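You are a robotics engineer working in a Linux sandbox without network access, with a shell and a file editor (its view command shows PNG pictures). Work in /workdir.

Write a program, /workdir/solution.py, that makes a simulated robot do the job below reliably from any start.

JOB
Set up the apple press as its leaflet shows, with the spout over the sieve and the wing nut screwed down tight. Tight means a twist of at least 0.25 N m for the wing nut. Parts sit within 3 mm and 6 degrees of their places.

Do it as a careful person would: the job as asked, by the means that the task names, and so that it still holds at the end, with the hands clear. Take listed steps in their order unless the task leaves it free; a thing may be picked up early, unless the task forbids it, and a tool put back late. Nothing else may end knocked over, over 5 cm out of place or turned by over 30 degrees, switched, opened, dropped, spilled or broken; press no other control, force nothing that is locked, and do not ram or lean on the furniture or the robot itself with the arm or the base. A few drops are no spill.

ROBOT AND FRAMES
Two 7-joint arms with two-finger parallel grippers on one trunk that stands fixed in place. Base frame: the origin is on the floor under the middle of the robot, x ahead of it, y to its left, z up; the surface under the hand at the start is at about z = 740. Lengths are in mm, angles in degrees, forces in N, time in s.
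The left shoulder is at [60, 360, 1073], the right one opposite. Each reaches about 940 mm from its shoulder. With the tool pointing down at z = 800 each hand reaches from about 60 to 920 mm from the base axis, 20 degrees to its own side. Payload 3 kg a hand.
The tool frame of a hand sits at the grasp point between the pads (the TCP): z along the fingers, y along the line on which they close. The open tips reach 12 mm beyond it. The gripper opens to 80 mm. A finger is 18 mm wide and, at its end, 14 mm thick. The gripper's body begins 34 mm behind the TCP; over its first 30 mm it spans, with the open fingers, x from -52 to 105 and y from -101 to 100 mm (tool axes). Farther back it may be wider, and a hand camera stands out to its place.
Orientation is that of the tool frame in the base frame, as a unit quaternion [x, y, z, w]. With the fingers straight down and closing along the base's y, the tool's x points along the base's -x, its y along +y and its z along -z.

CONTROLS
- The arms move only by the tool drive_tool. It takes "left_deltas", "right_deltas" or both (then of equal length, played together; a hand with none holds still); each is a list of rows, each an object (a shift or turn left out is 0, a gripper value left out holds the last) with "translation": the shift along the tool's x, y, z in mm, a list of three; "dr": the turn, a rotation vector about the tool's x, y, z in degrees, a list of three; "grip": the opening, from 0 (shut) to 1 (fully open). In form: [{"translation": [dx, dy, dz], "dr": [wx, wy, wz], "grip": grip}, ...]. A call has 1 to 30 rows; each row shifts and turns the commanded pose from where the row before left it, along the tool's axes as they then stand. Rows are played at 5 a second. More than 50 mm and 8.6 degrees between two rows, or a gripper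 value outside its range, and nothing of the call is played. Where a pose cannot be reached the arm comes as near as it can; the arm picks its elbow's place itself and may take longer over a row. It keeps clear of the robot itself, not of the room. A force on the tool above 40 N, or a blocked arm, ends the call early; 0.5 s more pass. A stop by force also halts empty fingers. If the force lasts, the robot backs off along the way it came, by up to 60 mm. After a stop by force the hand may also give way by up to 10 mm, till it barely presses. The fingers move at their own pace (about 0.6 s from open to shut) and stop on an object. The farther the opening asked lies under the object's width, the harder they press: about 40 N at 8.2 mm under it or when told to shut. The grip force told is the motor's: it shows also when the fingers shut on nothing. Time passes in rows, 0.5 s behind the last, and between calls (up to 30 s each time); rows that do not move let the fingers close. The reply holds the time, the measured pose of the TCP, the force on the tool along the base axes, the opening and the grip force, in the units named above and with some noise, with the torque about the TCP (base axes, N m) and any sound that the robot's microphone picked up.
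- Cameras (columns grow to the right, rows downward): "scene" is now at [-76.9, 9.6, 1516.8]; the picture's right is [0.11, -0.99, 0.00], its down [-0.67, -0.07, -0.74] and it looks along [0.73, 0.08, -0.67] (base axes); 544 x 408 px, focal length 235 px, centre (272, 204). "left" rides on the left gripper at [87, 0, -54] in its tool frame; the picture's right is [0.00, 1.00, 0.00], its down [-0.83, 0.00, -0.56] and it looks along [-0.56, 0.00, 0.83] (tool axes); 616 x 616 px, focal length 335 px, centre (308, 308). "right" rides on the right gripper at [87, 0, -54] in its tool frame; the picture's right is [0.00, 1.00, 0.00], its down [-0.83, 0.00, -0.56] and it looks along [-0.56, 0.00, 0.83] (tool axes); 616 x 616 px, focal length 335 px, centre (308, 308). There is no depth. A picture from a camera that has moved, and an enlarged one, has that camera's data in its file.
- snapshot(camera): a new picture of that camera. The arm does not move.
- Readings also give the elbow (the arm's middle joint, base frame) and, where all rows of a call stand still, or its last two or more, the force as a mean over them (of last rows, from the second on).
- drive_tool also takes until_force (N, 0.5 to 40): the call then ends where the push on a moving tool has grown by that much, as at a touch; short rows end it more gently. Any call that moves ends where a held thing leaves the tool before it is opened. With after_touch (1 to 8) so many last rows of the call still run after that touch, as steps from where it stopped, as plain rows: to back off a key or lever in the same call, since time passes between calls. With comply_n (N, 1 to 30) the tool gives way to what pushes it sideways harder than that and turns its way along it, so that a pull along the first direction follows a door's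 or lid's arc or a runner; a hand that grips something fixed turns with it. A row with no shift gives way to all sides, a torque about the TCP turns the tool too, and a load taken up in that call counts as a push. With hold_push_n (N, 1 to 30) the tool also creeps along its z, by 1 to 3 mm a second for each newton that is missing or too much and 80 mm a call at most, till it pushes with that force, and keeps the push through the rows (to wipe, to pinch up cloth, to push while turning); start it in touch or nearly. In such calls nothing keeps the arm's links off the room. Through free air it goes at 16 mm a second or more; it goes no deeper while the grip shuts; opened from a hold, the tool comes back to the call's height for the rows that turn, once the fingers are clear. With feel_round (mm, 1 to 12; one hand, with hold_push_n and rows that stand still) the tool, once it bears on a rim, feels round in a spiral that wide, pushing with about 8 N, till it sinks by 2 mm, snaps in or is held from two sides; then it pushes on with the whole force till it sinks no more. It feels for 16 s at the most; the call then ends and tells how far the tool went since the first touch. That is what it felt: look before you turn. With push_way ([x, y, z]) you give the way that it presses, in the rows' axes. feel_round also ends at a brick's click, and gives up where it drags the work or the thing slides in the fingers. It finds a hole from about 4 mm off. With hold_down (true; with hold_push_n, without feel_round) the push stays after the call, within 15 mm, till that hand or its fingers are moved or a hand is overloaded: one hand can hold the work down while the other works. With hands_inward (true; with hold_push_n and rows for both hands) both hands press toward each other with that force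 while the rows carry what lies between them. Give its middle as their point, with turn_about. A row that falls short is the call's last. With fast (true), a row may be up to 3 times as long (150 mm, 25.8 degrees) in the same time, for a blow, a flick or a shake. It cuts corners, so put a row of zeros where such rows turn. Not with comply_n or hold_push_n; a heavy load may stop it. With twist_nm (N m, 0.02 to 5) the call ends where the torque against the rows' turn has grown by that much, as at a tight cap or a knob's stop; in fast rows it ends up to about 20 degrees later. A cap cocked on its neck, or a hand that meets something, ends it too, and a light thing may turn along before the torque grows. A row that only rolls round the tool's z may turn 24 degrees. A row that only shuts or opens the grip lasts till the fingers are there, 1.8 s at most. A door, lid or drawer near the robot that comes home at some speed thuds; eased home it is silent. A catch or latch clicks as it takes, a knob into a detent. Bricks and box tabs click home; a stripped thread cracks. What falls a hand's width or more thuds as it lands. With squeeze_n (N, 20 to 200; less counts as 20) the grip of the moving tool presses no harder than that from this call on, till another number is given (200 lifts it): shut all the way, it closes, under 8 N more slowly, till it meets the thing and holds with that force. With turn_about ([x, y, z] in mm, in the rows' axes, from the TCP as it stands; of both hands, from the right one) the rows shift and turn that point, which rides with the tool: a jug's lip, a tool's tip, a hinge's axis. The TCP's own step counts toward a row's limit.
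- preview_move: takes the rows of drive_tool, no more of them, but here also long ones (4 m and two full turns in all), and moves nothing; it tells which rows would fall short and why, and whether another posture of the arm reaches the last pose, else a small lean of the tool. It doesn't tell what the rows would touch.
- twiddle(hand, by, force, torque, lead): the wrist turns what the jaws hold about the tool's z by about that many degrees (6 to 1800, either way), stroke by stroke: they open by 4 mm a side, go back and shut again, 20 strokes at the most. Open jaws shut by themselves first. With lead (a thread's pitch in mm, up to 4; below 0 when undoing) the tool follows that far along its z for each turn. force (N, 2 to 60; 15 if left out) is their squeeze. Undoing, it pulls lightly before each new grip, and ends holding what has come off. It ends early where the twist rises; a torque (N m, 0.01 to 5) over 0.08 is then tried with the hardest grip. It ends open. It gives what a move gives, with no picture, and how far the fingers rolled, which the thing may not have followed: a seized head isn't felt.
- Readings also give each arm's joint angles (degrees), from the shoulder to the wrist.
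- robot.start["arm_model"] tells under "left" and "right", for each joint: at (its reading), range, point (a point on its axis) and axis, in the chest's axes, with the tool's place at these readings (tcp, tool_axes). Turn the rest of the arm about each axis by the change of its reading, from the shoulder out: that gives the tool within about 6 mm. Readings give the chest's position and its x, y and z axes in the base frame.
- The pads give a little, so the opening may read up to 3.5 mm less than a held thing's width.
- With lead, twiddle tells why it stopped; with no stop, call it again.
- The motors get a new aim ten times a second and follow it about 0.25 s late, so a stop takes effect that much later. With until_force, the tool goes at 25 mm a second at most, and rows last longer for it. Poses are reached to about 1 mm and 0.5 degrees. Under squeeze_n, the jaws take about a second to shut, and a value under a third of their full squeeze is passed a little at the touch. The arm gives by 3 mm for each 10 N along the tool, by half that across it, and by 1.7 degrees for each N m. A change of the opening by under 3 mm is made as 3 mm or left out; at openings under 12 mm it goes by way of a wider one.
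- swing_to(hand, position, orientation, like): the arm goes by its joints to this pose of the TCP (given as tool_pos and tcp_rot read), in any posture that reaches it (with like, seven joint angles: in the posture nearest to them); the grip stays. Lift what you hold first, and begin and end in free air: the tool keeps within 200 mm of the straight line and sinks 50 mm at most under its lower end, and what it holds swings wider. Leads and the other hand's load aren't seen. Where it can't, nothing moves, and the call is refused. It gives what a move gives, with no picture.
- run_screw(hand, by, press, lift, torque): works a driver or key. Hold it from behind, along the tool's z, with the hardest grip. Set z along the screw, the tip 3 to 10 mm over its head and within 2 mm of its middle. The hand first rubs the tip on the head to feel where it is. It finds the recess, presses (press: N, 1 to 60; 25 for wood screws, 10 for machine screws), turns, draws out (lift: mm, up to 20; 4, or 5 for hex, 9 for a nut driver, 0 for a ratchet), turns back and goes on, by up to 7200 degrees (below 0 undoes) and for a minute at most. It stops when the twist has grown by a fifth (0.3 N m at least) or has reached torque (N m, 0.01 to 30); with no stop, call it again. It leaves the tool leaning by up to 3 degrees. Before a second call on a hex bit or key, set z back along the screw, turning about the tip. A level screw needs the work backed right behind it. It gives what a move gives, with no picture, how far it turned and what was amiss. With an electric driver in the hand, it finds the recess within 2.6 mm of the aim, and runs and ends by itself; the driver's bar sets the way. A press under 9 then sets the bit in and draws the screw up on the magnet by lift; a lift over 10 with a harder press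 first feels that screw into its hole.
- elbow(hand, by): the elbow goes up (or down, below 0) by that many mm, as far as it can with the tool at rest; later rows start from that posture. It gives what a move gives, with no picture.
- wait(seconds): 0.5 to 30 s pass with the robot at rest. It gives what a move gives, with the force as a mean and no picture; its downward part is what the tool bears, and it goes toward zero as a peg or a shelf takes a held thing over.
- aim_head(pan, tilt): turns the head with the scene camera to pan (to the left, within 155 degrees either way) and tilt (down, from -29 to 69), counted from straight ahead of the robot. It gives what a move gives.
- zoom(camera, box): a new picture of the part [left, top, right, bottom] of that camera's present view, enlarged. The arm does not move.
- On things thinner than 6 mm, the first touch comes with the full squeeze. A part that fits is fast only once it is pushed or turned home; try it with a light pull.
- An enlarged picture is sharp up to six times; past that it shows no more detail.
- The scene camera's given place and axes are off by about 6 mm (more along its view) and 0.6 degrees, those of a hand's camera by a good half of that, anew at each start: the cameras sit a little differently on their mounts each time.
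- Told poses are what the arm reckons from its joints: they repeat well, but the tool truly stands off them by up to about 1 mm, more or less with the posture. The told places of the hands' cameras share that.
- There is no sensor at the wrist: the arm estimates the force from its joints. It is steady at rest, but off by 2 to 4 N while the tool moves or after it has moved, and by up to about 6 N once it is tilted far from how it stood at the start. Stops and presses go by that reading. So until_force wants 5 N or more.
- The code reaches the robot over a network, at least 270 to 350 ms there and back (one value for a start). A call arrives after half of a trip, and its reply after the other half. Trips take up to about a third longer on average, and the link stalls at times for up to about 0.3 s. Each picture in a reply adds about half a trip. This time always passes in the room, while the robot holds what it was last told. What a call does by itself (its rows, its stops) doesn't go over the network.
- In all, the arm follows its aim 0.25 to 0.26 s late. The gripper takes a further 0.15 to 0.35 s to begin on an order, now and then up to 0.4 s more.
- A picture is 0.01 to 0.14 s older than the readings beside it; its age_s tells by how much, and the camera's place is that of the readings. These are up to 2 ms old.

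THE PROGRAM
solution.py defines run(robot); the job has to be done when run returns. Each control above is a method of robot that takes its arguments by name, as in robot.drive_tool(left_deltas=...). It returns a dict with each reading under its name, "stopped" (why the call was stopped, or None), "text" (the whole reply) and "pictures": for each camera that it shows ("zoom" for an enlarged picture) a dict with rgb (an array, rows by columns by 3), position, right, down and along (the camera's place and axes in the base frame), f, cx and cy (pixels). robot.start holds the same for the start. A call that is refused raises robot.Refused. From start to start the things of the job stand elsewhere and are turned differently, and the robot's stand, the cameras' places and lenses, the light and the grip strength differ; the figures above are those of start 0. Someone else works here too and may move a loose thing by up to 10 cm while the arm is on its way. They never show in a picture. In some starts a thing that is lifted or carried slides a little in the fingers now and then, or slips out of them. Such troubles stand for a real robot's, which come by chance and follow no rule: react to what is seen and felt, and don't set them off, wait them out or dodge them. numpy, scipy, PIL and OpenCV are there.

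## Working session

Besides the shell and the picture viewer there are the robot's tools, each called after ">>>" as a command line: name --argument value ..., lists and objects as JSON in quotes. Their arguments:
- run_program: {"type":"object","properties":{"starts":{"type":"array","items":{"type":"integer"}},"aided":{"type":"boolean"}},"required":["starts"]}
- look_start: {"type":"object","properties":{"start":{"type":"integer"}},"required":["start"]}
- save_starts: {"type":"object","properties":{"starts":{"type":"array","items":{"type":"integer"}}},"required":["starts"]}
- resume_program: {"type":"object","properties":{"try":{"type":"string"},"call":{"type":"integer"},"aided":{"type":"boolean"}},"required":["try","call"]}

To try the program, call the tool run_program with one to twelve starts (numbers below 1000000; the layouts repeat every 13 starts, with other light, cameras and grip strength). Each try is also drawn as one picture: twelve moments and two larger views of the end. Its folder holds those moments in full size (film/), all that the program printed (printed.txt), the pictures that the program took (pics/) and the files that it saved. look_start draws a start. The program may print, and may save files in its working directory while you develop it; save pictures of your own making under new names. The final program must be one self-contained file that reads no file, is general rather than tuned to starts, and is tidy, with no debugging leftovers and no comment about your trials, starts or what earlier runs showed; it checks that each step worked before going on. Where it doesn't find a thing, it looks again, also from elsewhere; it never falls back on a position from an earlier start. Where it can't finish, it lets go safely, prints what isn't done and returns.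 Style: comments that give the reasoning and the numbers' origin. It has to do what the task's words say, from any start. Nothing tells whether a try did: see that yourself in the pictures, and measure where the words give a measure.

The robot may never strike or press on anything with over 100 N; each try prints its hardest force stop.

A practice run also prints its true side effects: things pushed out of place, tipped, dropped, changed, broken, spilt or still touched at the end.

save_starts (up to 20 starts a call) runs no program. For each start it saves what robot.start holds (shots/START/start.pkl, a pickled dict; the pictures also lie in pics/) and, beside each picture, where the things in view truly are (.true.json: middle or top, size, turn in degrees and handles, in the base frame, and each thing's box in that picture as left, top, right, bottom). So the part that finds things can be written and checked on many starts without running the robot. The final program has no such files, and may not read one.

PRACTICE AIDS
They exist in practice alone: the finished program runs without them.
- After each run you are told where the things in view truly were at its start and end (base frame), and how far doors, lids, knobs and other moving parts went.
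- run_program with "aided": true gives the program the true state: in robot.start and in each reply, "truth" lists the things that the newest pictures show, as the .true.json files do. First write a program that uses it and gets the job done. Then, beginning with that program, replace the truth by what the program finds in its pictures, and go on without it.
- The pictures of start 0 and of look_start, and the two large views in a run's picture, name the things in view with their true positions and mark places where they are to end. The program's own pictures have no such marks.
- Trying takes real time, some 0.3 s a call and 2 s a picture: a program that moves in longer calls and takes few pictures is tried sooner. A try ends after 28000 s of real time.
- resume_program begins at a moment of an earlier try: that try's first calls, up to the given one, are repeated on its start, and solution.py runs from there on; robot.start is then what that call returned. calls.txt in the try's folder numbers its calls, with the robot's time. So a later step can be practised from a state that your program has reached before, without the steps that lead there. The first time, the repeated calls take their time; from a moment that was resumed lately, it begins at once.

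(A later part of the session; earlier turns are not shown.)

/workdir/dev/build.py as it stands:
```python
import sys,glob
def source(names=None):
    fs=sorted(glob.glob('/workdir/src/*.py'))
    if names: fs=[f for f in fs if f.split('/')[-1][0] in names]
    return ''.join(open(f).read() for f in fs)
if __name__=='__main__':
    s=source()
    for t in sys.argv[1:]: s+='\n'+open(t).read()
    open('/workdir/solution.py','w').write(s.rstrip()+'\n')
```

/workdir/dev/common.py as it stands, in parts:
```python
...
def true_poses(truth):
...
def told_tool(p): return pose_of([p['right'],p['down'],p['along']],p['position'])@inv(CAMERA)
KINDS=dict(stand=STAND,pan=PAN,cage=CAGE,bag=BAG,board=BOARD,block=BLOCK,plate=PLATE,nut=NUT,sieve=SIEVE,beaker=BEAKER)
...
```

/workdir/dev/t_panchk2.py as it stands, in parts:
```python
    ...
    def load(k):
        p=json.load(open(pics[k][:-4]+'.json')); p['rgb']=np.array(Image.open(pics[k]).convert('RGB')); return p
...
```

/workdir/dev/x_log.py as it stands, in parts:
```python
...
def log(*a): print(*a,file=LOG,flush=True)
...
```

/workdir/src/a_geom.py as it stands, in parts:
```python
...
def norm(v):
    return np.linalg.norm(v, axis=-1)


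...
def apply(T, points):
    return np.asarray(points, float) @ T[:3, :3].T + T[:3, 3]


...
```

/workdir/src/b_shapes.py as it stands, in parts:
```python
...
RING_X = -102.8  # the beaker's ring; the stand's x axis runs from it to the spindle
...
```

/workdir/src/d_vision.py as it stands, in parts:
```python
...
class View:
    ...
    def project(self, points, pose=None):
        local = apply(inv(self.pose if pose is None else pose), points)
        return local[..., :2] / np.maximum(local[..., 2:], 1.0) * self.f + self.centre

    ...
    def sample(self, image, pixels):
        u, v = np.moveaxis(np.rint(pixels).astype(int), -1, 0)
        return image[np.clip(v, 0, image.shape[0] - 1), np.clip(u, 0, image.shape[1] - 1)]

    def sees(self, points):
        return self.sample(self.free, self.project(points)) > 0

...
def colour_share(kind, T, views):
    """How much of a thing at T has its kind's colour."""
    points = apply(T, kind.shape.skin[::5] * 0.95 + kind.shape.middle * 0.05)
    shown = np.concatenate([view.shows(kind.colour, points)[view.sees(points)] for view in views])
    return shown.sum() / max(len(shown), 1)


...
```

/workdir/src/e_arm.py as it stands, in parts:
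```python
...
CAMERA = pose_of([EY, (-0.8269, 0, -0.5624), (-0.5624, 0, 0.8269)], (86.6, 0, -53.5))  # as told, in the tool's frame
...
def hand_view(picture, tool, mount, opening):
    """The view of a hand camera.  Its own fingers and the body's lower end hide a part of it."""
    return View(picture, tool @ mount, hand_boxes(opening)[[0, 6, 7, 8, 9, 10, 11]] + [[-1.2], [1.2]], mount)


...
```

>>> run_program --starts '[148,149,150,151,152,156]' --aided true

```text
start 148: the program ran to its end; ended at 548 s after 209 calls; force stops 0; side effects: none; picture: runs/074_start148/film.png
truly, at the start (base frame, mm): press stand middle [648.0, 49.0, 873.0], turned -105.0 degrees; juice beaker middle [560.0, 249.0, 765.0], turned -120.0 degrees; juice sieve middle [596.0, 529.0, 753.0], turned -169.0 degrees; drip pan middle [752.0, 266.0, 751.0], turned -90.0 degrees; slatted cage middle [879.0, -17.0, 780.0], turned 169.0 degrees; apple pulp bag middle [575.0, 361.0, 776.0], turned -117.0 degrees; half-moon board middle [903.0, -246.0, 756.0], turned -54.0 degrees; apple pulp bag middle [738.0, 452.0, 776.0], turned -29.0 degrees; half-moon board middle [751.0, -228.0, 756.0], turned 83.0 degrees; pressing block middle [652.0, -145.0, 750.0], turned -23.0 degrees; pressing block middle [624.0, -292.0, 750.0], turned 16.0 degrees; pressing block middle [543.0, -160.0, 750.0], turned 20.0 degrees; pressing block middle [833.0, -386.0, 750.0], turned -114.0 degrees; pressure plate middle [611.0, -405.0, 750.0], turned -39.0 degrees; wing nut middle [880.0, 436.0, 755.0], turned 64.0 degrees
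truly, at the end (base frame, mm): press stand middle [621.0, 92.0, 873.0], turned -111.0 degrees; juice beaker middle [553.0, 119.0, 783.0], turned 2.0 degrees; juice sieve middle [553.0, 118.0, 803.0], turned 155.0 degrees; drip pan middle [639.0, 85.0, 831.0], turned -111.0 degrees; slatted cage middle [879.0, -17.0, 780.0], turned 169.0 degrees; apple pulp bag middle [575.0, 361.0, 776.0], turned -117.0 degrees; half-moon board middle [903.0, -246.0, 756.0], turned -54.0 degrees; apple pulp bag middle [738.0, 452.0, 776.0], turned -29.0 degrees; half-moon board middle [751.0, -228.0, 756.0], turned 83.0 degrees; pressing block middle [652.0, -145.0, 750.0], turned -23.0 degrees; pressing block middle [624.0, -292.0, 750.0], turned 16.0 degrees; pressing block middle [543.0, -160.0, 750.0], turned 20.0 degrees; pressing block middle [833.0, -386.0, 750.0], turned -114.0 degrees; pressure plate middle [611.0, -405.0, 750.0], turned -39.0 degrees; wing nut middle [880.0, 436.0, 755.0], turned 64.0 degrees
Looking again: a beaker is not plainly seen in the fingers.
Looking again: a beaker is stuck.
off -3

start 149: the program ran to its end; ended at 523 s after 167 calls; force stops 0; side effects: none; picture: runs/074_start149/film.png
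truly, at the start (base frame, mm): press stand middle [595.0, 104.0, 873.0], turned -88.0 degrees; juice beaker middle [516.0, 264.0, 765.0], turned -101.0 degrees; juice sieve middle [827.0, 326.0, 753.0], turned 124.0 degrees; drip pan middle [666.0, 341.0, 751.0], turned -99.0 degrees; slatted cage middle [740.0, -86.0, 780.0], turned -166.0 degrees; apple pulp bag middle [717.0, 511.0, 776.0], turned 134.0 degrees; half-moon board middle [637.0, -245.0, 756.0], turned -95.0 degrees; apple pulp bag middle [958.0, 343.0, 776.0], turned 2.0 degrees; half-moon board middle [696.0, -429.0, 756.0], turned -147.0 degrees; pressing block middle [790.0, 81.0, 750.0], turned -24.0 degrees; pressing block middle [533.0, -253.0, 750.0], turned -166.0 degrees; pressing block middle [620.0, -111.0, 750.0], turned -69.0 degrees; pressing block middle [759.0, -255.0, 750.0], turned 169.0 degrees; pressure plate middle [513.0, -346.0, 750.0], turned 137.0 degrees; wing nut middle [526.0, 383.0, 755.0], turned -83.0 degrees
truly, at the end (base frame, mm): press stand middle [595.0, 104.0, 873.0], turned -88.0 degrees; juice beaker middle [522.0, 103.0, 783.0], turned -130.0 degrees; juice sieve middle [523.0, 103.0, 803.0], turned 126.0 degrees; drip pan middle [614.0, 104.0, 831.0], turned -88.0 degrees; slatted cage middle [590.0, 645.0, 780.0], turned -8.0 degrees; apple pulp bag middle [717.0, 511.0, 776.0], turned 134.0 degrees; half-moon board middle [637.0, -245.0, 756.0], turned -95.0 degrees; apple pulp bag middle [958.0, 343.0, 776.0], turned 2.0 degrees; half-moon board middle [696.0, -429.0, 756.0], turned -147.0 degrees; pressing block middle [743.0, -61.0, 750.0], turned -24.0 degrees; pressing block middle [533.0, -253.0, 750.0], turned -166.0 degrees; pressing block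 middle [620.0, -111.0, 750.0], turned -69.0 degrees; pressing block middle [759.0, -255.0, 750.0], turned 169.0 degrees; pressure plate middle [513.0, -346.0, 750.0], turned 137.0 degrees; wing nut middle [526.0, 383.0, 755.0], turned -83.0 degrees
off 5

start 150: the program ran to its end; ended at 592 s after 211 calls; force stops 0; side effects: none; picture: runs/074_start150/film.png
truly, at the start (base frame, mm): press stand middle [606.0, 54.0, 873.0], turned -91.0 degrees; juice beaker middle [515.0, 220.0, 765.0], turned -60.0 degrees; juice sieve middle [542.0, 338.0, 753.0], turned 28.0 degrees; drip pan middle [696.0, 268.0, 751.0], turned 164.0 degrees; slatted cage middle [757.0, -142.0, 780.0], turned -26.0 degrees; apple pulp bag middle [600.0, 532.0, 776.0], turned 110.0 degrees; half-moon board middle [596.0, -216.0, 756.0], turned 82.0 degrees; apple pulp bag middle [805.0, 498.0, 776.0], turned 78.0 degrees; half-moon board middle [735.0, -295.0, 756.0], turned -1.0 degrees; pressing block middle [823.0, 34.0, 750.0], turned 6.0 degrees; pressing block middle [507.0, -129.0, 750.0], turned 1.0 degrees; pressing block middle [510.0, -231.0, 750.0], turned 69.0 degrees; pressing block middle [612.0, -451.0, 750.0], turned 123.0 degrees; pressure plate middle [488.0, -348.0, 750.0], turned 0.0 degrees; wing nut middle [460.0, 396.0, 755.0], turned 96.0 degrees
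truly, at the end (base frame, mm): press stand middle [606.0, 54.0, 873.0], turned -91.0 degrees; juice beaker middle [534.0, 55.0, 783.0], turned -44.0 degrees; juice sieve middle [534.0, 55.0, 803.0], turned -93.0 degrees; drip pan middle [624.0, 53.0, 831.0], turned -91.0 degrees; slatted cage middle [757.0, -142.0, 780.0], turned -26.0 degrees; apple pulp bag middle [600.0, 532.0, 776.0], turned 110.0 degrees; half-moon board middle [596.0, -216.0, 756.0], turned 82.0 degrees; apple pulp bag middle [805.0, 498.0, 776.0], turned 78.0 degrees; half-moon board middle [735.0, -295.0, 756.0], turned -1.0 degrees; pressing block middle [776.0, 176.0, 750.0], turned 6.0 degrees; pressing block middle [507.0, -129.0, 750.0], turned 1.0 degrees; pressing block middle [510.0, -231.0, 750.0], turned 69.0 degrees; pressing block middle [612.0, -451.0, 750.0], turned 123.0 degrees; pressure plate middle [488.0, -348.0, 750.0], turned 0.0 degrees; wing nut middle [460.0, 396.0, 755.0], turned 96.0 degrees
Looking again: the fingers did not close on a beaker as they should.
off -12

start 151: the program ran to its end; ended at 388 s after 142 calls; force stops 0; side effects: none; picture: runs/074_start151/film.png
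truly, at the start (base frame, mm): press stand middle [619.0, 42.0, 873.0], turned -91.0 degrees; juice beaker middle [621.0, 210.0, 765.0], turned -100.0 degrees; juice sieve middle [530.0, 240.0, 753.0], turned 0.0 degrees; drip pan middle [836.0, 259.0, 751.0], turned 78.0 degrees; slatted cage middle [850.0, -63.0, 780.0], turned -73.0 degrees; apple pulp bag middle [674.0, 330.0, 776.0], turned -108.0 degrees; half-moon board middle [687.0, -252.0, 756.0], turned -94.0 degrees; apple pulp bag middle [871.0, 443.0, 776.0], turned 109.0 degrees; half-moon board middle [877.0, -289.0, 756.0], turned 126.0 degrees; pressing block middle [571.0, -105.0, 750.0], turned -90.0 degrees; pressing block middle [593.0, -480.0, 750.0], turned 63.0 degrees; pressing block middle [591.0, -365.0, 750.0], turned 81.0 degrees; pressing block middle [547.0, -223.0, 750.0], turned 78.0 degrees; pressure plate middle [733.0, -458.0, 750.0], turned -62.0 degrees; wing nut middle [581.0, 505.0, 755.0], turned -2.0 degrees
truly, at the end (base frame, mm): press stand middle [619.0, 42.0, 873.0], turned -91.0 degrees; juice beaker middle [546.0, 44.0, 783.0], turned -87.0 degrees; juice sieve middle [545.0, 44.0, 803.0], turned -32.0 degrees; drip pan middle [638.0, 42.0, 831.0], turned -91.0 degrees; slatted cage middle [850.0, -63.0, 780.0], turned -73.0 degrees; apple pulp bag middle [674.0, 330.0, 776.0], turned -108.0 degrees; half-moon board middle [687.0, -252.0, 756.0], turned -94.0 degrees; apple pulp bag middle [871.0, 443.0, 776.0], turned 109.0 degrees; half-moon board middle [877.0, -289.0, 756.0], turned 126.0 degrees; pressing block middle [571.0, -105.0, 750.0], turned -90.0 degrees; pressing block middle [593.0, -480.0, 750.0], turned 63.0 degrees; pressing block middle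 [591.0, -365.0, 750.0], turned 81.0 degrees; pressing block middle [547.0, -223.0, 750.0], turned 78.0 degrees; pressure plate middle [733.0, -458.0, 750.0], turned -62.0 degrees; wing nut middle [581.0, 505.0, 755.0], turned -2.0 degrees
off 3

start 152: the program ran to its end; ended at 200 s after 80 calls; force stops 0; side effects: none; picture: runs/074_start152/film.png
truly, at the start (base frame, mm): press stand middle [594.0, 63.0, 873.0], turned -96.0 degrees; juice beaker middle [555.0, 371.0, 765.0], turned -180.0 degrees; juice sieve middle [481.0, 217.0, 753.0], turned 142.0 degrees; drip pan middle [694.0, 269.0, 751.0], turned -91.0 degrees; slatted cage middle [755.0, -123.0, 780.0], turned 84.0 degrees; apple pulp bag middle [637.0, 501.0, 776.0], turned 148.0 degrees; half-moon board middle [639.0, -340.0, 756.0], turned -87.0 degrees; apple pulp bag middle [769.0, 432.0, 776.0], turned 112.0 degrees; half-moon board middle [842.0, -260.0, 756.0], turned 34.0 degrees; pressing block middle [613.0, -239.0, 750.0], turned 153.0 degrees; pressing block middle [720.0, -459.0, 750.0], turned -155.0 degrees; pressing block middle [635.0, -110.0, 750.0], turned -84.0 degrees; pressing block middle [527.0, -148.0, 750.0], turned 156.0 degrees; pressure plate middle [554.0, -343.0, 750.0], turned -93.0 degrees; wing nut middle [530.0, 495.0, 755.0], turned -84.0 degrees
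truly, at the end (base frame, mm): press stand middle [594.0, 63.0, 873.0], turned -96.0 degrees; juice beaker middle [555.0, 371.0, 765.0], turned -180.0 degrees; juice sieve middle [481.0, 217.0, 753.0], turned 142.0 degrees; drip pan middle [694.0, 269.0, 751.0], turned -91.0 degrees; slatted cage middle [755.0, -123.0, 780.0], turned 84.0 degrees; apple pulp bag middle [637.0, 501.0, 776.0], turned 148.0 degrees; half-moon board middle [639.0, -340.0, 756.0], turned -87.0 degrees; apple pulp bag middle [769.0, 432.0, 776.0], turned 112.0 degrees; half-moon board middle [842.0, -260.0, 756.0], turned 34.0 degrees; pressing block middle [613.0, -239.0, 750.0], turned 153.0 degrees; pressing block middle [720.0, -459.0, 750.0], turned -155.0 degrees; pressing block middle [635.0, -110.0, 750.0], turned -84.0 degrees; pressing block middle [527.0, -148.0, 750.0], turned 156.0 degrees; pressure plate middle [554.0, -343.0, 750.0], turned -93.0 degrees; wing nut middle [530.0, 495.0, 755.0], turned -84.0 degrees
Traceback (most recent call last):
  File "solution.py", line 2549, in run
    try: job.survey(); job.assemble()
         ~~~~~~~~~~^^
  File "solution.py", line 2438, in g
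    try: return f(self,*a,**k)
                ~^^^^^^^^^^^^^
  File "solution.py", line 1503, in survey
    raise Trouble("the stand was not found, or not seen well enough to calibrate the cameras on it")
<run_path>.Trouble: the stand was not found, or not seen well enough to calibrate the cameras on it

start 156: the program ran to its end; ended at 504 s after 165 calls; force stops 0; side effects: none; picture: runs/074_start156/film.png
truly, at the start (base frame, mm): press stand middle [657.0, 26.0, 873.0], turned -89.0 degrees; juice beaker middle [592.0, 168.0, 765.0], turned -175.0 degrees; juice sieve middle [576.0, 280.0, 753.0], turned -87.0 degrees; drip pan middle [747.0, 256.0, 751.0], turned 79.0 degrees; slatted cage middle [761.0, -158.0, 780.0], turned -16.0 degrees; apple pulp bag middle [638.0, 512.0, 776.0], turned -144.0 degrees; half-moon board middle [703.0, -326.0, 756.0], turned -89.0 degrees; apple pulp bag middle [833.0, 456.0, 776.0], turned -78.0 degrees; half-moon board middle [901.0, -286.0, 756.0], turned 115.0 degrees; pressing block middle [506.0, -29.0, 750.0], turned 89.0 degrees; pressing block middle [853.0, -28.0, 750.0], turned -32.0 degrees; pressing block middle [581.0, -236.0, 750.0], turned -11.0 degrees; pressing block middle [921.0, -165.0, 750.0], turned 107.0 degrees; pressure plate middle [615.0, -358.0, 750.0], turned 101.0 degrees; wing nut middle [520.0, 455.0, 755.0], turned 87.0 degrees
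truly, at the end (base frame, mm): press stand middle [657.0, 26.0, 873.0], turned -89.0 degrees; juice beaker middle [585.0, 25.0, 783.0], turned 155.0 degrees; juice sieve middle [584.0, 25.0, 803.0], turned -71.0 degrees; drip pan middle [676.0, 28.0, 831.0], turned -89.0 degrees; slatted cage middle [620.0, -140.0, 780.0], turned 35.0 degrees; apple pulp bag middle [638.0, 512.0, 776.0], turned -144.0 degrees; half-moon board middle [703.0, -326.0, 756.0], turned -89.0 degrees; apple pulp bag middle [833.0, 456.0, 776.0], turned -78.0 degrees; half-moon board middle [901.0, -286.0, 756.0], turned 115.0 degrees; pressing block middle [506.0, -29.0, 750.0], turned 89.0 degrees; pressing block middle [807.0, -169.0, 750.0], turned -32.0 degrees; pressing block middle [581.0, -236.0, 750.0], turned -11.0 degrees; pressing block middle [921.0, -165.0, 750.0], turned 107.0 degrees; pressure plate middle [615.0, -358.0, 750.0], turned 101.0 degrees; wing nut middle [520.0, 455.0, 755.0], turned 87.0 degrees
off -12
```

```bash
cd /workdir && grep -n "calib\|fit stand\|TROUBLE" runs/074_start152/log.txt | cut -c1-170; python3 - <<'E'
from PIL import Image
import glob
fs=sorted(glob.glob('/workdir/runs/074_start152/pics/*.png'))[3:11]
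W=Image.new('RGB',(4*450,2*450))
for i,f in enumerate(fs): W.paste(Image.open(f).resize((450,450)),(i%4*450,i//4*450))
W.save('/tmp/seq.png')
E
grep -n "calib\|TROUBLE\|follow_stand\|==\|STOP\|not there" runs/074_start148/log.txt | cut -c1-230 | head -40
```

```text
31:     fit stand share=0.81 d=[-0.01 -1.26 -0.2   0.   -0.   -0.65] at=[623.15  58.52 739.8 ] yaw=-6.0 tilt=0.0
32:     fit stand share=0.15 d=[-0.37  0.12  0.83 -0.   -0.    0.2 ] at=[596.27 147.92 740.83] yaw=48.8 tilt=0.0
33:     fit stand share=0.17 d=[-0.15  2.04 -4.28  0.   -0.   -0.45] at=[563.87 129.61 735.72] yaw=84.1 tilt=0.0
62:     fit stand share=0.75 d=[-0.27 -0.77 -0.49  0.   -0.   -0.67] at=[622.9   59.01 739.51] yaw=-6.1 tilt=0.0
63:     fit stand share=0.12 d=[-0.4   1.09  0.31  0.   -0.    0.05] at=[509.7   71.04 740.31] yaw=173.4 tilt=0.0
64:     fit stand share=0.09 d=[-0.49  0.2  -2.12 -0.   -0.   -0.17] at=[522.94   7.48 737.88] yaw=-98.0 tilt=0.0
95:     fit stand share=0.72 d=[-0.26 -0.8  -0.11  0.    0.   -1.32] at=[623.14  59.29 739.89] yaw=-6.1 tilt=0.0
96:     fit stand share=0.12 d=[-0.33  0.39 -0.8   0.    0.    0.86] at=[505.87  71.74 739.2 ] yaw=174.3 tilt=0.0
97:     fit stand share=0.10 d=[-0.82  1.5  -1.09  0.    0.   -0.24] at=[503.5   68.36 738.91] yaw=177.4 tilt=0.0
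128:     fit stand share=0.73 d=[-0.15 -0.63 -0.18  0.   -0.   -0.84] at=[623.01  59.15 739.82] yaw=-6.2 tilt=0.0
129:     fit stand share=0.14 d=[-0.62 -0.25  1.5  -0.    0.   -0.14] at=[528.23  14.45 741.5 ] yaw=-103.3 tilt=0.0
130:     fit stand share=0.15 d=[ 0.21 -0.89  2.81  0.    0.   -0.51] at=[605.17  57.75 742.81] yaw=-7.7 tilt=0.0
131:TROUBLE survey the stand was not found, or not seen well enough to calibrate the cameras on it
50:calib [-2.51 -1.83  1.67  0.45  0.13  0.22] [677.17  40.85 740.03] -15.208306042353643 0.9078585762228356
69:calib [-4.51 -0.55  1.9  -0.39  0.26 -0.25] [677.08  41.39 740.09] -15.210125723399592 0.848876260909538
74:== take beaker left g3 cost=0.1 from [559.97 249.59 739.97] yaw 120 to [577.88  68.36 758.09] yaw 120 cpu=11
97:TROUBLE advance a beaker is not plainly seen in the fingers
99:== recover
100:  56 t=132 drive l n=5 {'until_force': 14.0} p=[578.8, 71.5, 904.7] F=[-3.0, 9.5, 3.7] M=[-0.85, -0.69, 0.57] o=54.6 g=33.6 q7=-20.0 q=[0.6, 22.1, 28.8] STOP stopped in row 1 (left hand): the force on the tool changed by as mu
101:  57 t=134 drive l n=1 {'until_force': 7.0} p=[579.4, 71.0, 904.0] F=[-0.3, -0.6, 0.6] M=[0.1, -0.19, -0.12] o=54.6 g=33.8 q7=-19.5 q=[0.8, 21.9, 28.5] STOP stopped in row 1 (left hand): the force on the tool changed by as muc
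105:TROUBLE recover a beaker is stuck
107:== recover
108:== search beaker
173:!! not there stand [648.13  49.26 873.09]
175:!! follow_stand [-28.52  40.11  -0.08  -0.     0.    -5.86]
177:== inspect
199:== take beaker right g3 cost=0.1 from [544.33 103.3  764.94] yaw -162 to [552.67 117.91 757.95] yaw -66 cpu=29
226:== put [552.67 117.91 757.95] -66.1
242:== take sieve left g2 cost=0.1 from [596.27 529.98 740.  ] yaw 150 to [552.63 118.45 789.71] yaw 114 cpu=30
269:== put [552.63 118.45 789.71] 113.9
285:== take drip pan left g38 cost=3.5 from [763.21 266.37 739.93] yaw -180 to [648.56  81.5  820.01] yaw 156 cpu=33
309:== put [648.56  81.5  820.01] 155.9
325:== true_pan
359:== true_pan
```

View /tmp/seq.png

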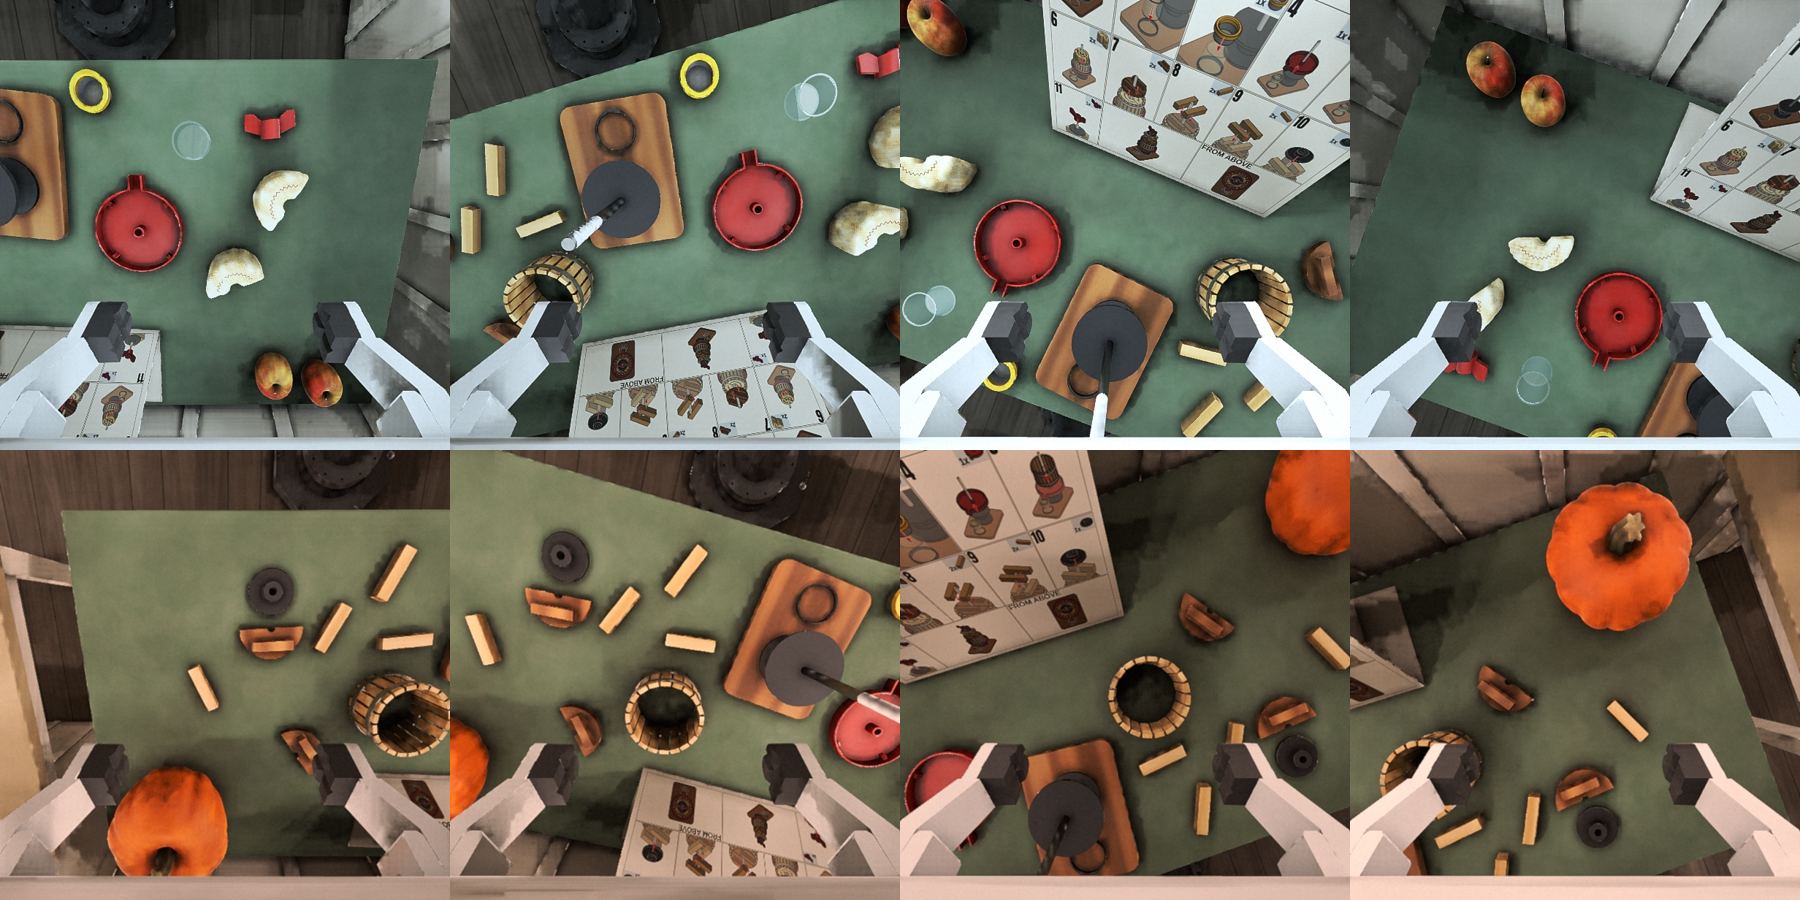

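```bash
cd /workdir/dev && cat > t_col.py <<'E'
from common import *
import os,re
res=[]
for run in sorted(glob.glob('/workdir/runs/0[4-7]*')):
    if not os.path.exists(run+'/log.txt'): continue
    tf=sorted(glob.glob(run+'/fits/*_truth.pkl'))
    if not tf or int(tf[0][-14:-10])>8: continue
    pics=sorted((f for f in glob.glob(run+'/pics/*.png') if not os.path.basename(f).startswith('000')),key=lambda f:int(os.path.basename(f).split('_')[0]))[:8]
    if any('zoom' in p for p in pics): continue
    for f,t in zip(pics,tf):
        p=json.load(open(f[:-4]+'.json')); p['rgb']=np.array(Image.open(f).convert('RGB')); v=hand_view(p,told_tool(p),CAMERA,80)
        tp=true_poses(pickle.load(open(t,'rb')))
        for n,T in tp:
            k=KINDS[n]; pts=apply(T,k.shape.skin[::5]*.95+k.shape.middle*.05); s=v.sees(pts)
            if s.mean()<.9: continue
            own=apply(T,k.shape.skin[(k.shape.skin[:,2]==18)&(norm(k.shape.skin[:,:2])>72)&(norm(k.shape.skin[:,:2]-(RING_X,0))>40)]*(.9,.9,1)) if n=='stand' else pts
            res.append((run[14:],f.split('/')[-1],n,colour_share(k,T,[v]),np.median(v.sample(v.colours,v.project(own)),0)))
pickle.dump(res,open('/tmp/col.pkl','wb'))
print(len({r[0] for r in res}))
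for n in KINDS:
    R=[r for r in res if r[2]==n]; sh=np.array([r[3] for r in R]); C=np.array([r[4] for r in R])
    print(n,len(R),'share pct',np.percentile(sh,[0,1,5,25,50]),'| r',np.percentile(C[:,0],[0,1,50,99,100]),'b',np.percentile(C[:,1],[0,1,50,99,100]),'l',np.percentile(C[:,2],[0,50,100]),KINDS[n].colour)
for r in sorted((r for r in res if r[2]=='stand'),key=lambda r:r[3])[:12]: print(*r)
E
OMP_NUM_THREADS=1 python3 t_col.py; cd ..; sed -n 74,108p runs/074_start148/log.txt | cut -c1-200
```

```text
100
stand 348 share pct [0.   0.33 0.34 0.36 0.37] | r [0.25 0.42 0.46 0.5  0.5 ] b [-0.2  -0.17 -0.13 -0.08 -0.06] l [-0.05  0.05  0.49] ((0.33, -0.32, -0.7), (0.62, 0.0, 0.6))
pan 361 share pct [0.51 0.6  0.73 0.81 0.87] | r [0.65 0.72 0.98 1.14 1.16] b [0.05 0.05 0.12 0.16 0.16] l [-0.51 -0.31 -0.01] ((0.58, -0.02, -0.8), (1.5, 0.3, 0.6))
cage 278 share pct [0.   0.43 0.64 0.71 0.77] | r [-0.35  0.22  0.29  0.33  0.34] b [-0.2  -0.18 -0.11 -0.05 -0.05] l [-0.48 -0.19  0.21] ((0.17, -0.35, -0.8), (0.46, 0.0, 0.8))
bag 537 share pct [0.23 0.56 0.64 0.82 0.9 ] | r [0.08 0.12 0.19 0.24 0.25] b [-0.08 -0.08 -0.    0.1   0.13] l [0.14 0.68 0.92] ((0.09, -0.18, 0.1), (0.29, 0.2, 1.2))
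board 780 share pct [0.   0.41 0.7  0.85 0.9 ] | r [-0.21  0.39  0.45  0.48  0.48] b [-0.23 -0.17 -0.13 -0.08 -0.05] l [-0.63 -0.16  0.4 ] ((0.33, -0.32, -0.7), (0.62, 0.0, 0.6))
block 1501 share pct [0.   0.   0.4  0.6  0.71] | r [-0.39  0.13  0.26  0.31  0.32] b [-0.24 -0.22 -0.09  0.01  0.18] l [-0.58  0.44  0.95] ((0.17, -0.3, -0.1), (0.39, 0.04, 0.9))
plate 313 share pct [0.   0.1  0.83 0.86 0.89] | r [-0.54 -0.05  0.14  0.16  0.17] b [0.08 0.14 0.17 0.2  0.2 ] l [-0.84 -0.49  0.07] ((0.08, 0.1, -1.2), (0.22, 0.27, -0.05))
nut 231 share pct [0.6  0.65 0.69 0.76 0.82] | r [0.72 0.73 0.97 1.08 1.09] b [0.06 0.06 0.1  0.14 0.15] l [-0.21 -0.07  0.1 ] ((0.58, -0.02, -0.8), (1.5, 0.3, 0.6))
sieve 285 share pct [0.38 0.42 0.49 0.61 0.7 ] | r [0.12 0.14 0.22 0.28 0.29] b [-0.67 -0.64 -0.49 -0.12  0.01] l [-0.32  0.31  0.56] ((0.08, -1.2, -0.3), (0.4, -0.2, 0.9))
beaker 270 share pct [0.38 0.47 0.69 0.84 0.92] | r [-0.06 -0.06 -0.01  0.05  0.06] b [0.05 0.05 0.08 0.13 0.14] l [0.14 0.3  0.47] ((-0.06, 0.035, 0.08), (0.14, 0.2, 0.8))
074_start152 020_right.png stand 0.0 [ 0.25 -0.2   0.49]
060_start98 023_right.png stand 0.32014388489208634 [ 0.46 -0.12 -0.03]
062_start111 023_right.png stand 0.32142857142857145 [ 0.44 -0.12  0.07]
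070_start147 020_right.png stand 0.3241852487135506 [ 0.43 -0.09  0.02]
058_start82 020_right.png stand 0.3270547945205479 [ 0.42 -0.07  0.06]
062_start108 020_right.png stand 0.3287671232876712 [ 0.44 -0.08  0.05]
058_start90 022_right.png stand 0.328881469115192 [ 0.45 -0.13  0.04]
050_start69 020_right.png stand 0.3293515358361775 [ 0.43 -0.06  0.02]
074_start151 020_right.png stand 0.3295081967213115 [ 0.43 -0.09  0.01]
074_start150 023_right.png stand 0.33093525179856115 [ 0.47 -0.11  0.05]
068_start112 023_right.png stand 0.3316062176165803 [ 0.44 -0.13  0.08]
058_start93 023_right.png stand 0.3333333333333333 [ 0.47 -0.11  0.04]
== take beaker left g3 cost=0.1 from [559.97 249.59 739.97] yaw 120 to [577.88  68.36 758.09] yaw 120 cpu=11
  45 t=104 drive l n=4  p=[675.3, 106.6, 1034.9] F=[-2.3, -0.9, 0.2] M=[0.07, -0.49, -0.04] o=66.0 g=0.1 q7=-79.7 q=[-0.7, 24.1, 32.6]  
     err [ 0.7  0.5 -0.1  0.  -0.1  0.3]
  46 t=114 drive l n=9 {'until_force': 21.0} p=[588.3, 241.1, 894.7] F=[-0.8, -0.1, -1.7] M=[0.15, -0.11, 0.0] o=66.0 g=0.1 q7=-44.6 q=[-13.1, 16.3, 26.0]  
     err [-0.5 -0.   0.2  0.1  0.1 -0.2]
  47 t=116 drive l n=3  p=[560.1, 250.5, 877.4] F=[-0.7, -0.3, 0.1] M=[0.21, -0.2, -0.02] o=66.0 g=0.1 q7=-40.0 q=[-14.1, 13.8, 25.7]  
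     err [ 0.1  0.9  0.4 -0.1  0.2  0.1]
  48 snapshot left 
     fit beaker share=0.84 d=[ 0.09  0.88  0.01  0.    0.   -0.  ] at=[560.06 248.96 739.98] yaw=120.0 tilt=0.0
  49 t=120 drive l n=3 {'until_force': 7.0} p=[560.6, 248.0, 790.3] F=[-1.9, -0.4, 1.7] M=[0.12, -0.31, 0.04] o=66.0 g=0.0 q7=-30.9 q=[-10.2, 26.9, 19.9]  
     err [ 0.5 -1.  -0.7 -0.  -0.3 -0. ]
  50 t=121 drive l n=1 {'until_force': 7.0} p=[559.7, 249.1, 786.9] F=[-0.9, -0.6, 0.0] M=[0.09, -0.29, 0.08] o=66.0 g=0.0 q7=-30.7 q=[-10.0, 27.2, 19.5]  
     err [-0.4  0.1 -0.1 -0.  -0.3  0.1]
  51 t=123 drive l n=1  p=[560.3, 249.1, 787.1] F=[0.3, -1.2, -0.5] M=[0.16, -0.15, 0.05] o=55.2 g=36.5 q7=-31.0 q=[-10.2, 27.3, 19.7]  
  52 snapshot left 
     fit beaker share=0.81 d=[-0.17  0.44 -0.14 -0.18 -0.04 -0.02] at=[560.66 249.   740.06] yaw=120.1 tilt=0.2
  53 t=126 drive l n=1 {'until_force': 14.0} p=[559.6, 249.5, 817.2] F=[-0.6, -0.6, -1.7] M=[0.18, -0.06, -0.18] o=55.2 g=35.9 q7=-33.5 q=[-12.5, 22.8, 22.7]  
     err [-0.7  0.4  0.1  0.  -0.  -0. ]
  54 t=129 drive l n=13  p=[577.1, 70.4, 874.0] F=[-6.1, 8.9, -2.2] M=[-0.97, -0.66, 0.6] o=54.6 g=32.8 q7=-18.7 q=[2.1, 25.8, 27.3]  
     err [-0.7  1.9 -1.1 -1.5 -1.   1. ]
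  55 snapshot left 
     fit beaker share=0.12 d=[-0.1  -0.03 -0.01  0.01 -0.1   0.  ] at=[578.01  68.82 827.11] yaw=120.9 tilt=1.8
     fit beaker share=0.36 d=[ 2.15 -0.27 -1.05  0.16  2.2  -0.05] at=[569.17  83.18 829.9 ] yaw=120.8 tilt=18.5
TROUBLE advance a beaker is not plainly seen in the fingers
STATE 55
== recover
  56 t=132 drive l n=5 {'until_force': 14.0} p=[578.8, 71.5, 904.7] F=[-3.0, 9.5, 3.7] M=[-0.85, -0.69, 0.57] o=54.6 g=33.6 q7=-20.0 q=[0.6, 22.1, 28.8] STOP stopped in row 1 (left hand): the force on
  57 t=134 drive l n=1 {'until_force': 7.0} p=[579.4, 71.0, 904.0] F=[-0.3, -0.6, 0.6] M=[0.1, -0.19, -0.12] o=54.6 g=33.8 q7=-19.5 q=[0.8, 21.9, 28.5] STOP stopped in row 1 (left hand): the force on 
  58 t=136 drive l n=2  p=[580.0, 71.4, 903.2] F=[-0.7, 1.1, 0.0] M=[-0.06, -0.25, 0.06] o=65.7 g=0.0 q7=-19.7 q=[0.7, 22.1, 28.5]  
  59 t=140 drive l n=3 {'until_force': 14.0} p=[580.4, 70.8, 992.8] F=[-1.0, 0.6, 0.3] M=[0.05, -0.27, -0.09] o=65.7 g=0.0 q7=-24.3 q=[-1.6, 13.2, 31.6]  
     err [ 0.4 -0.6 -0.4  0.2  0.1 -0.1]
TROUBLE recover a beaker is stuck
STATE 59
== recover
== search beaker
```

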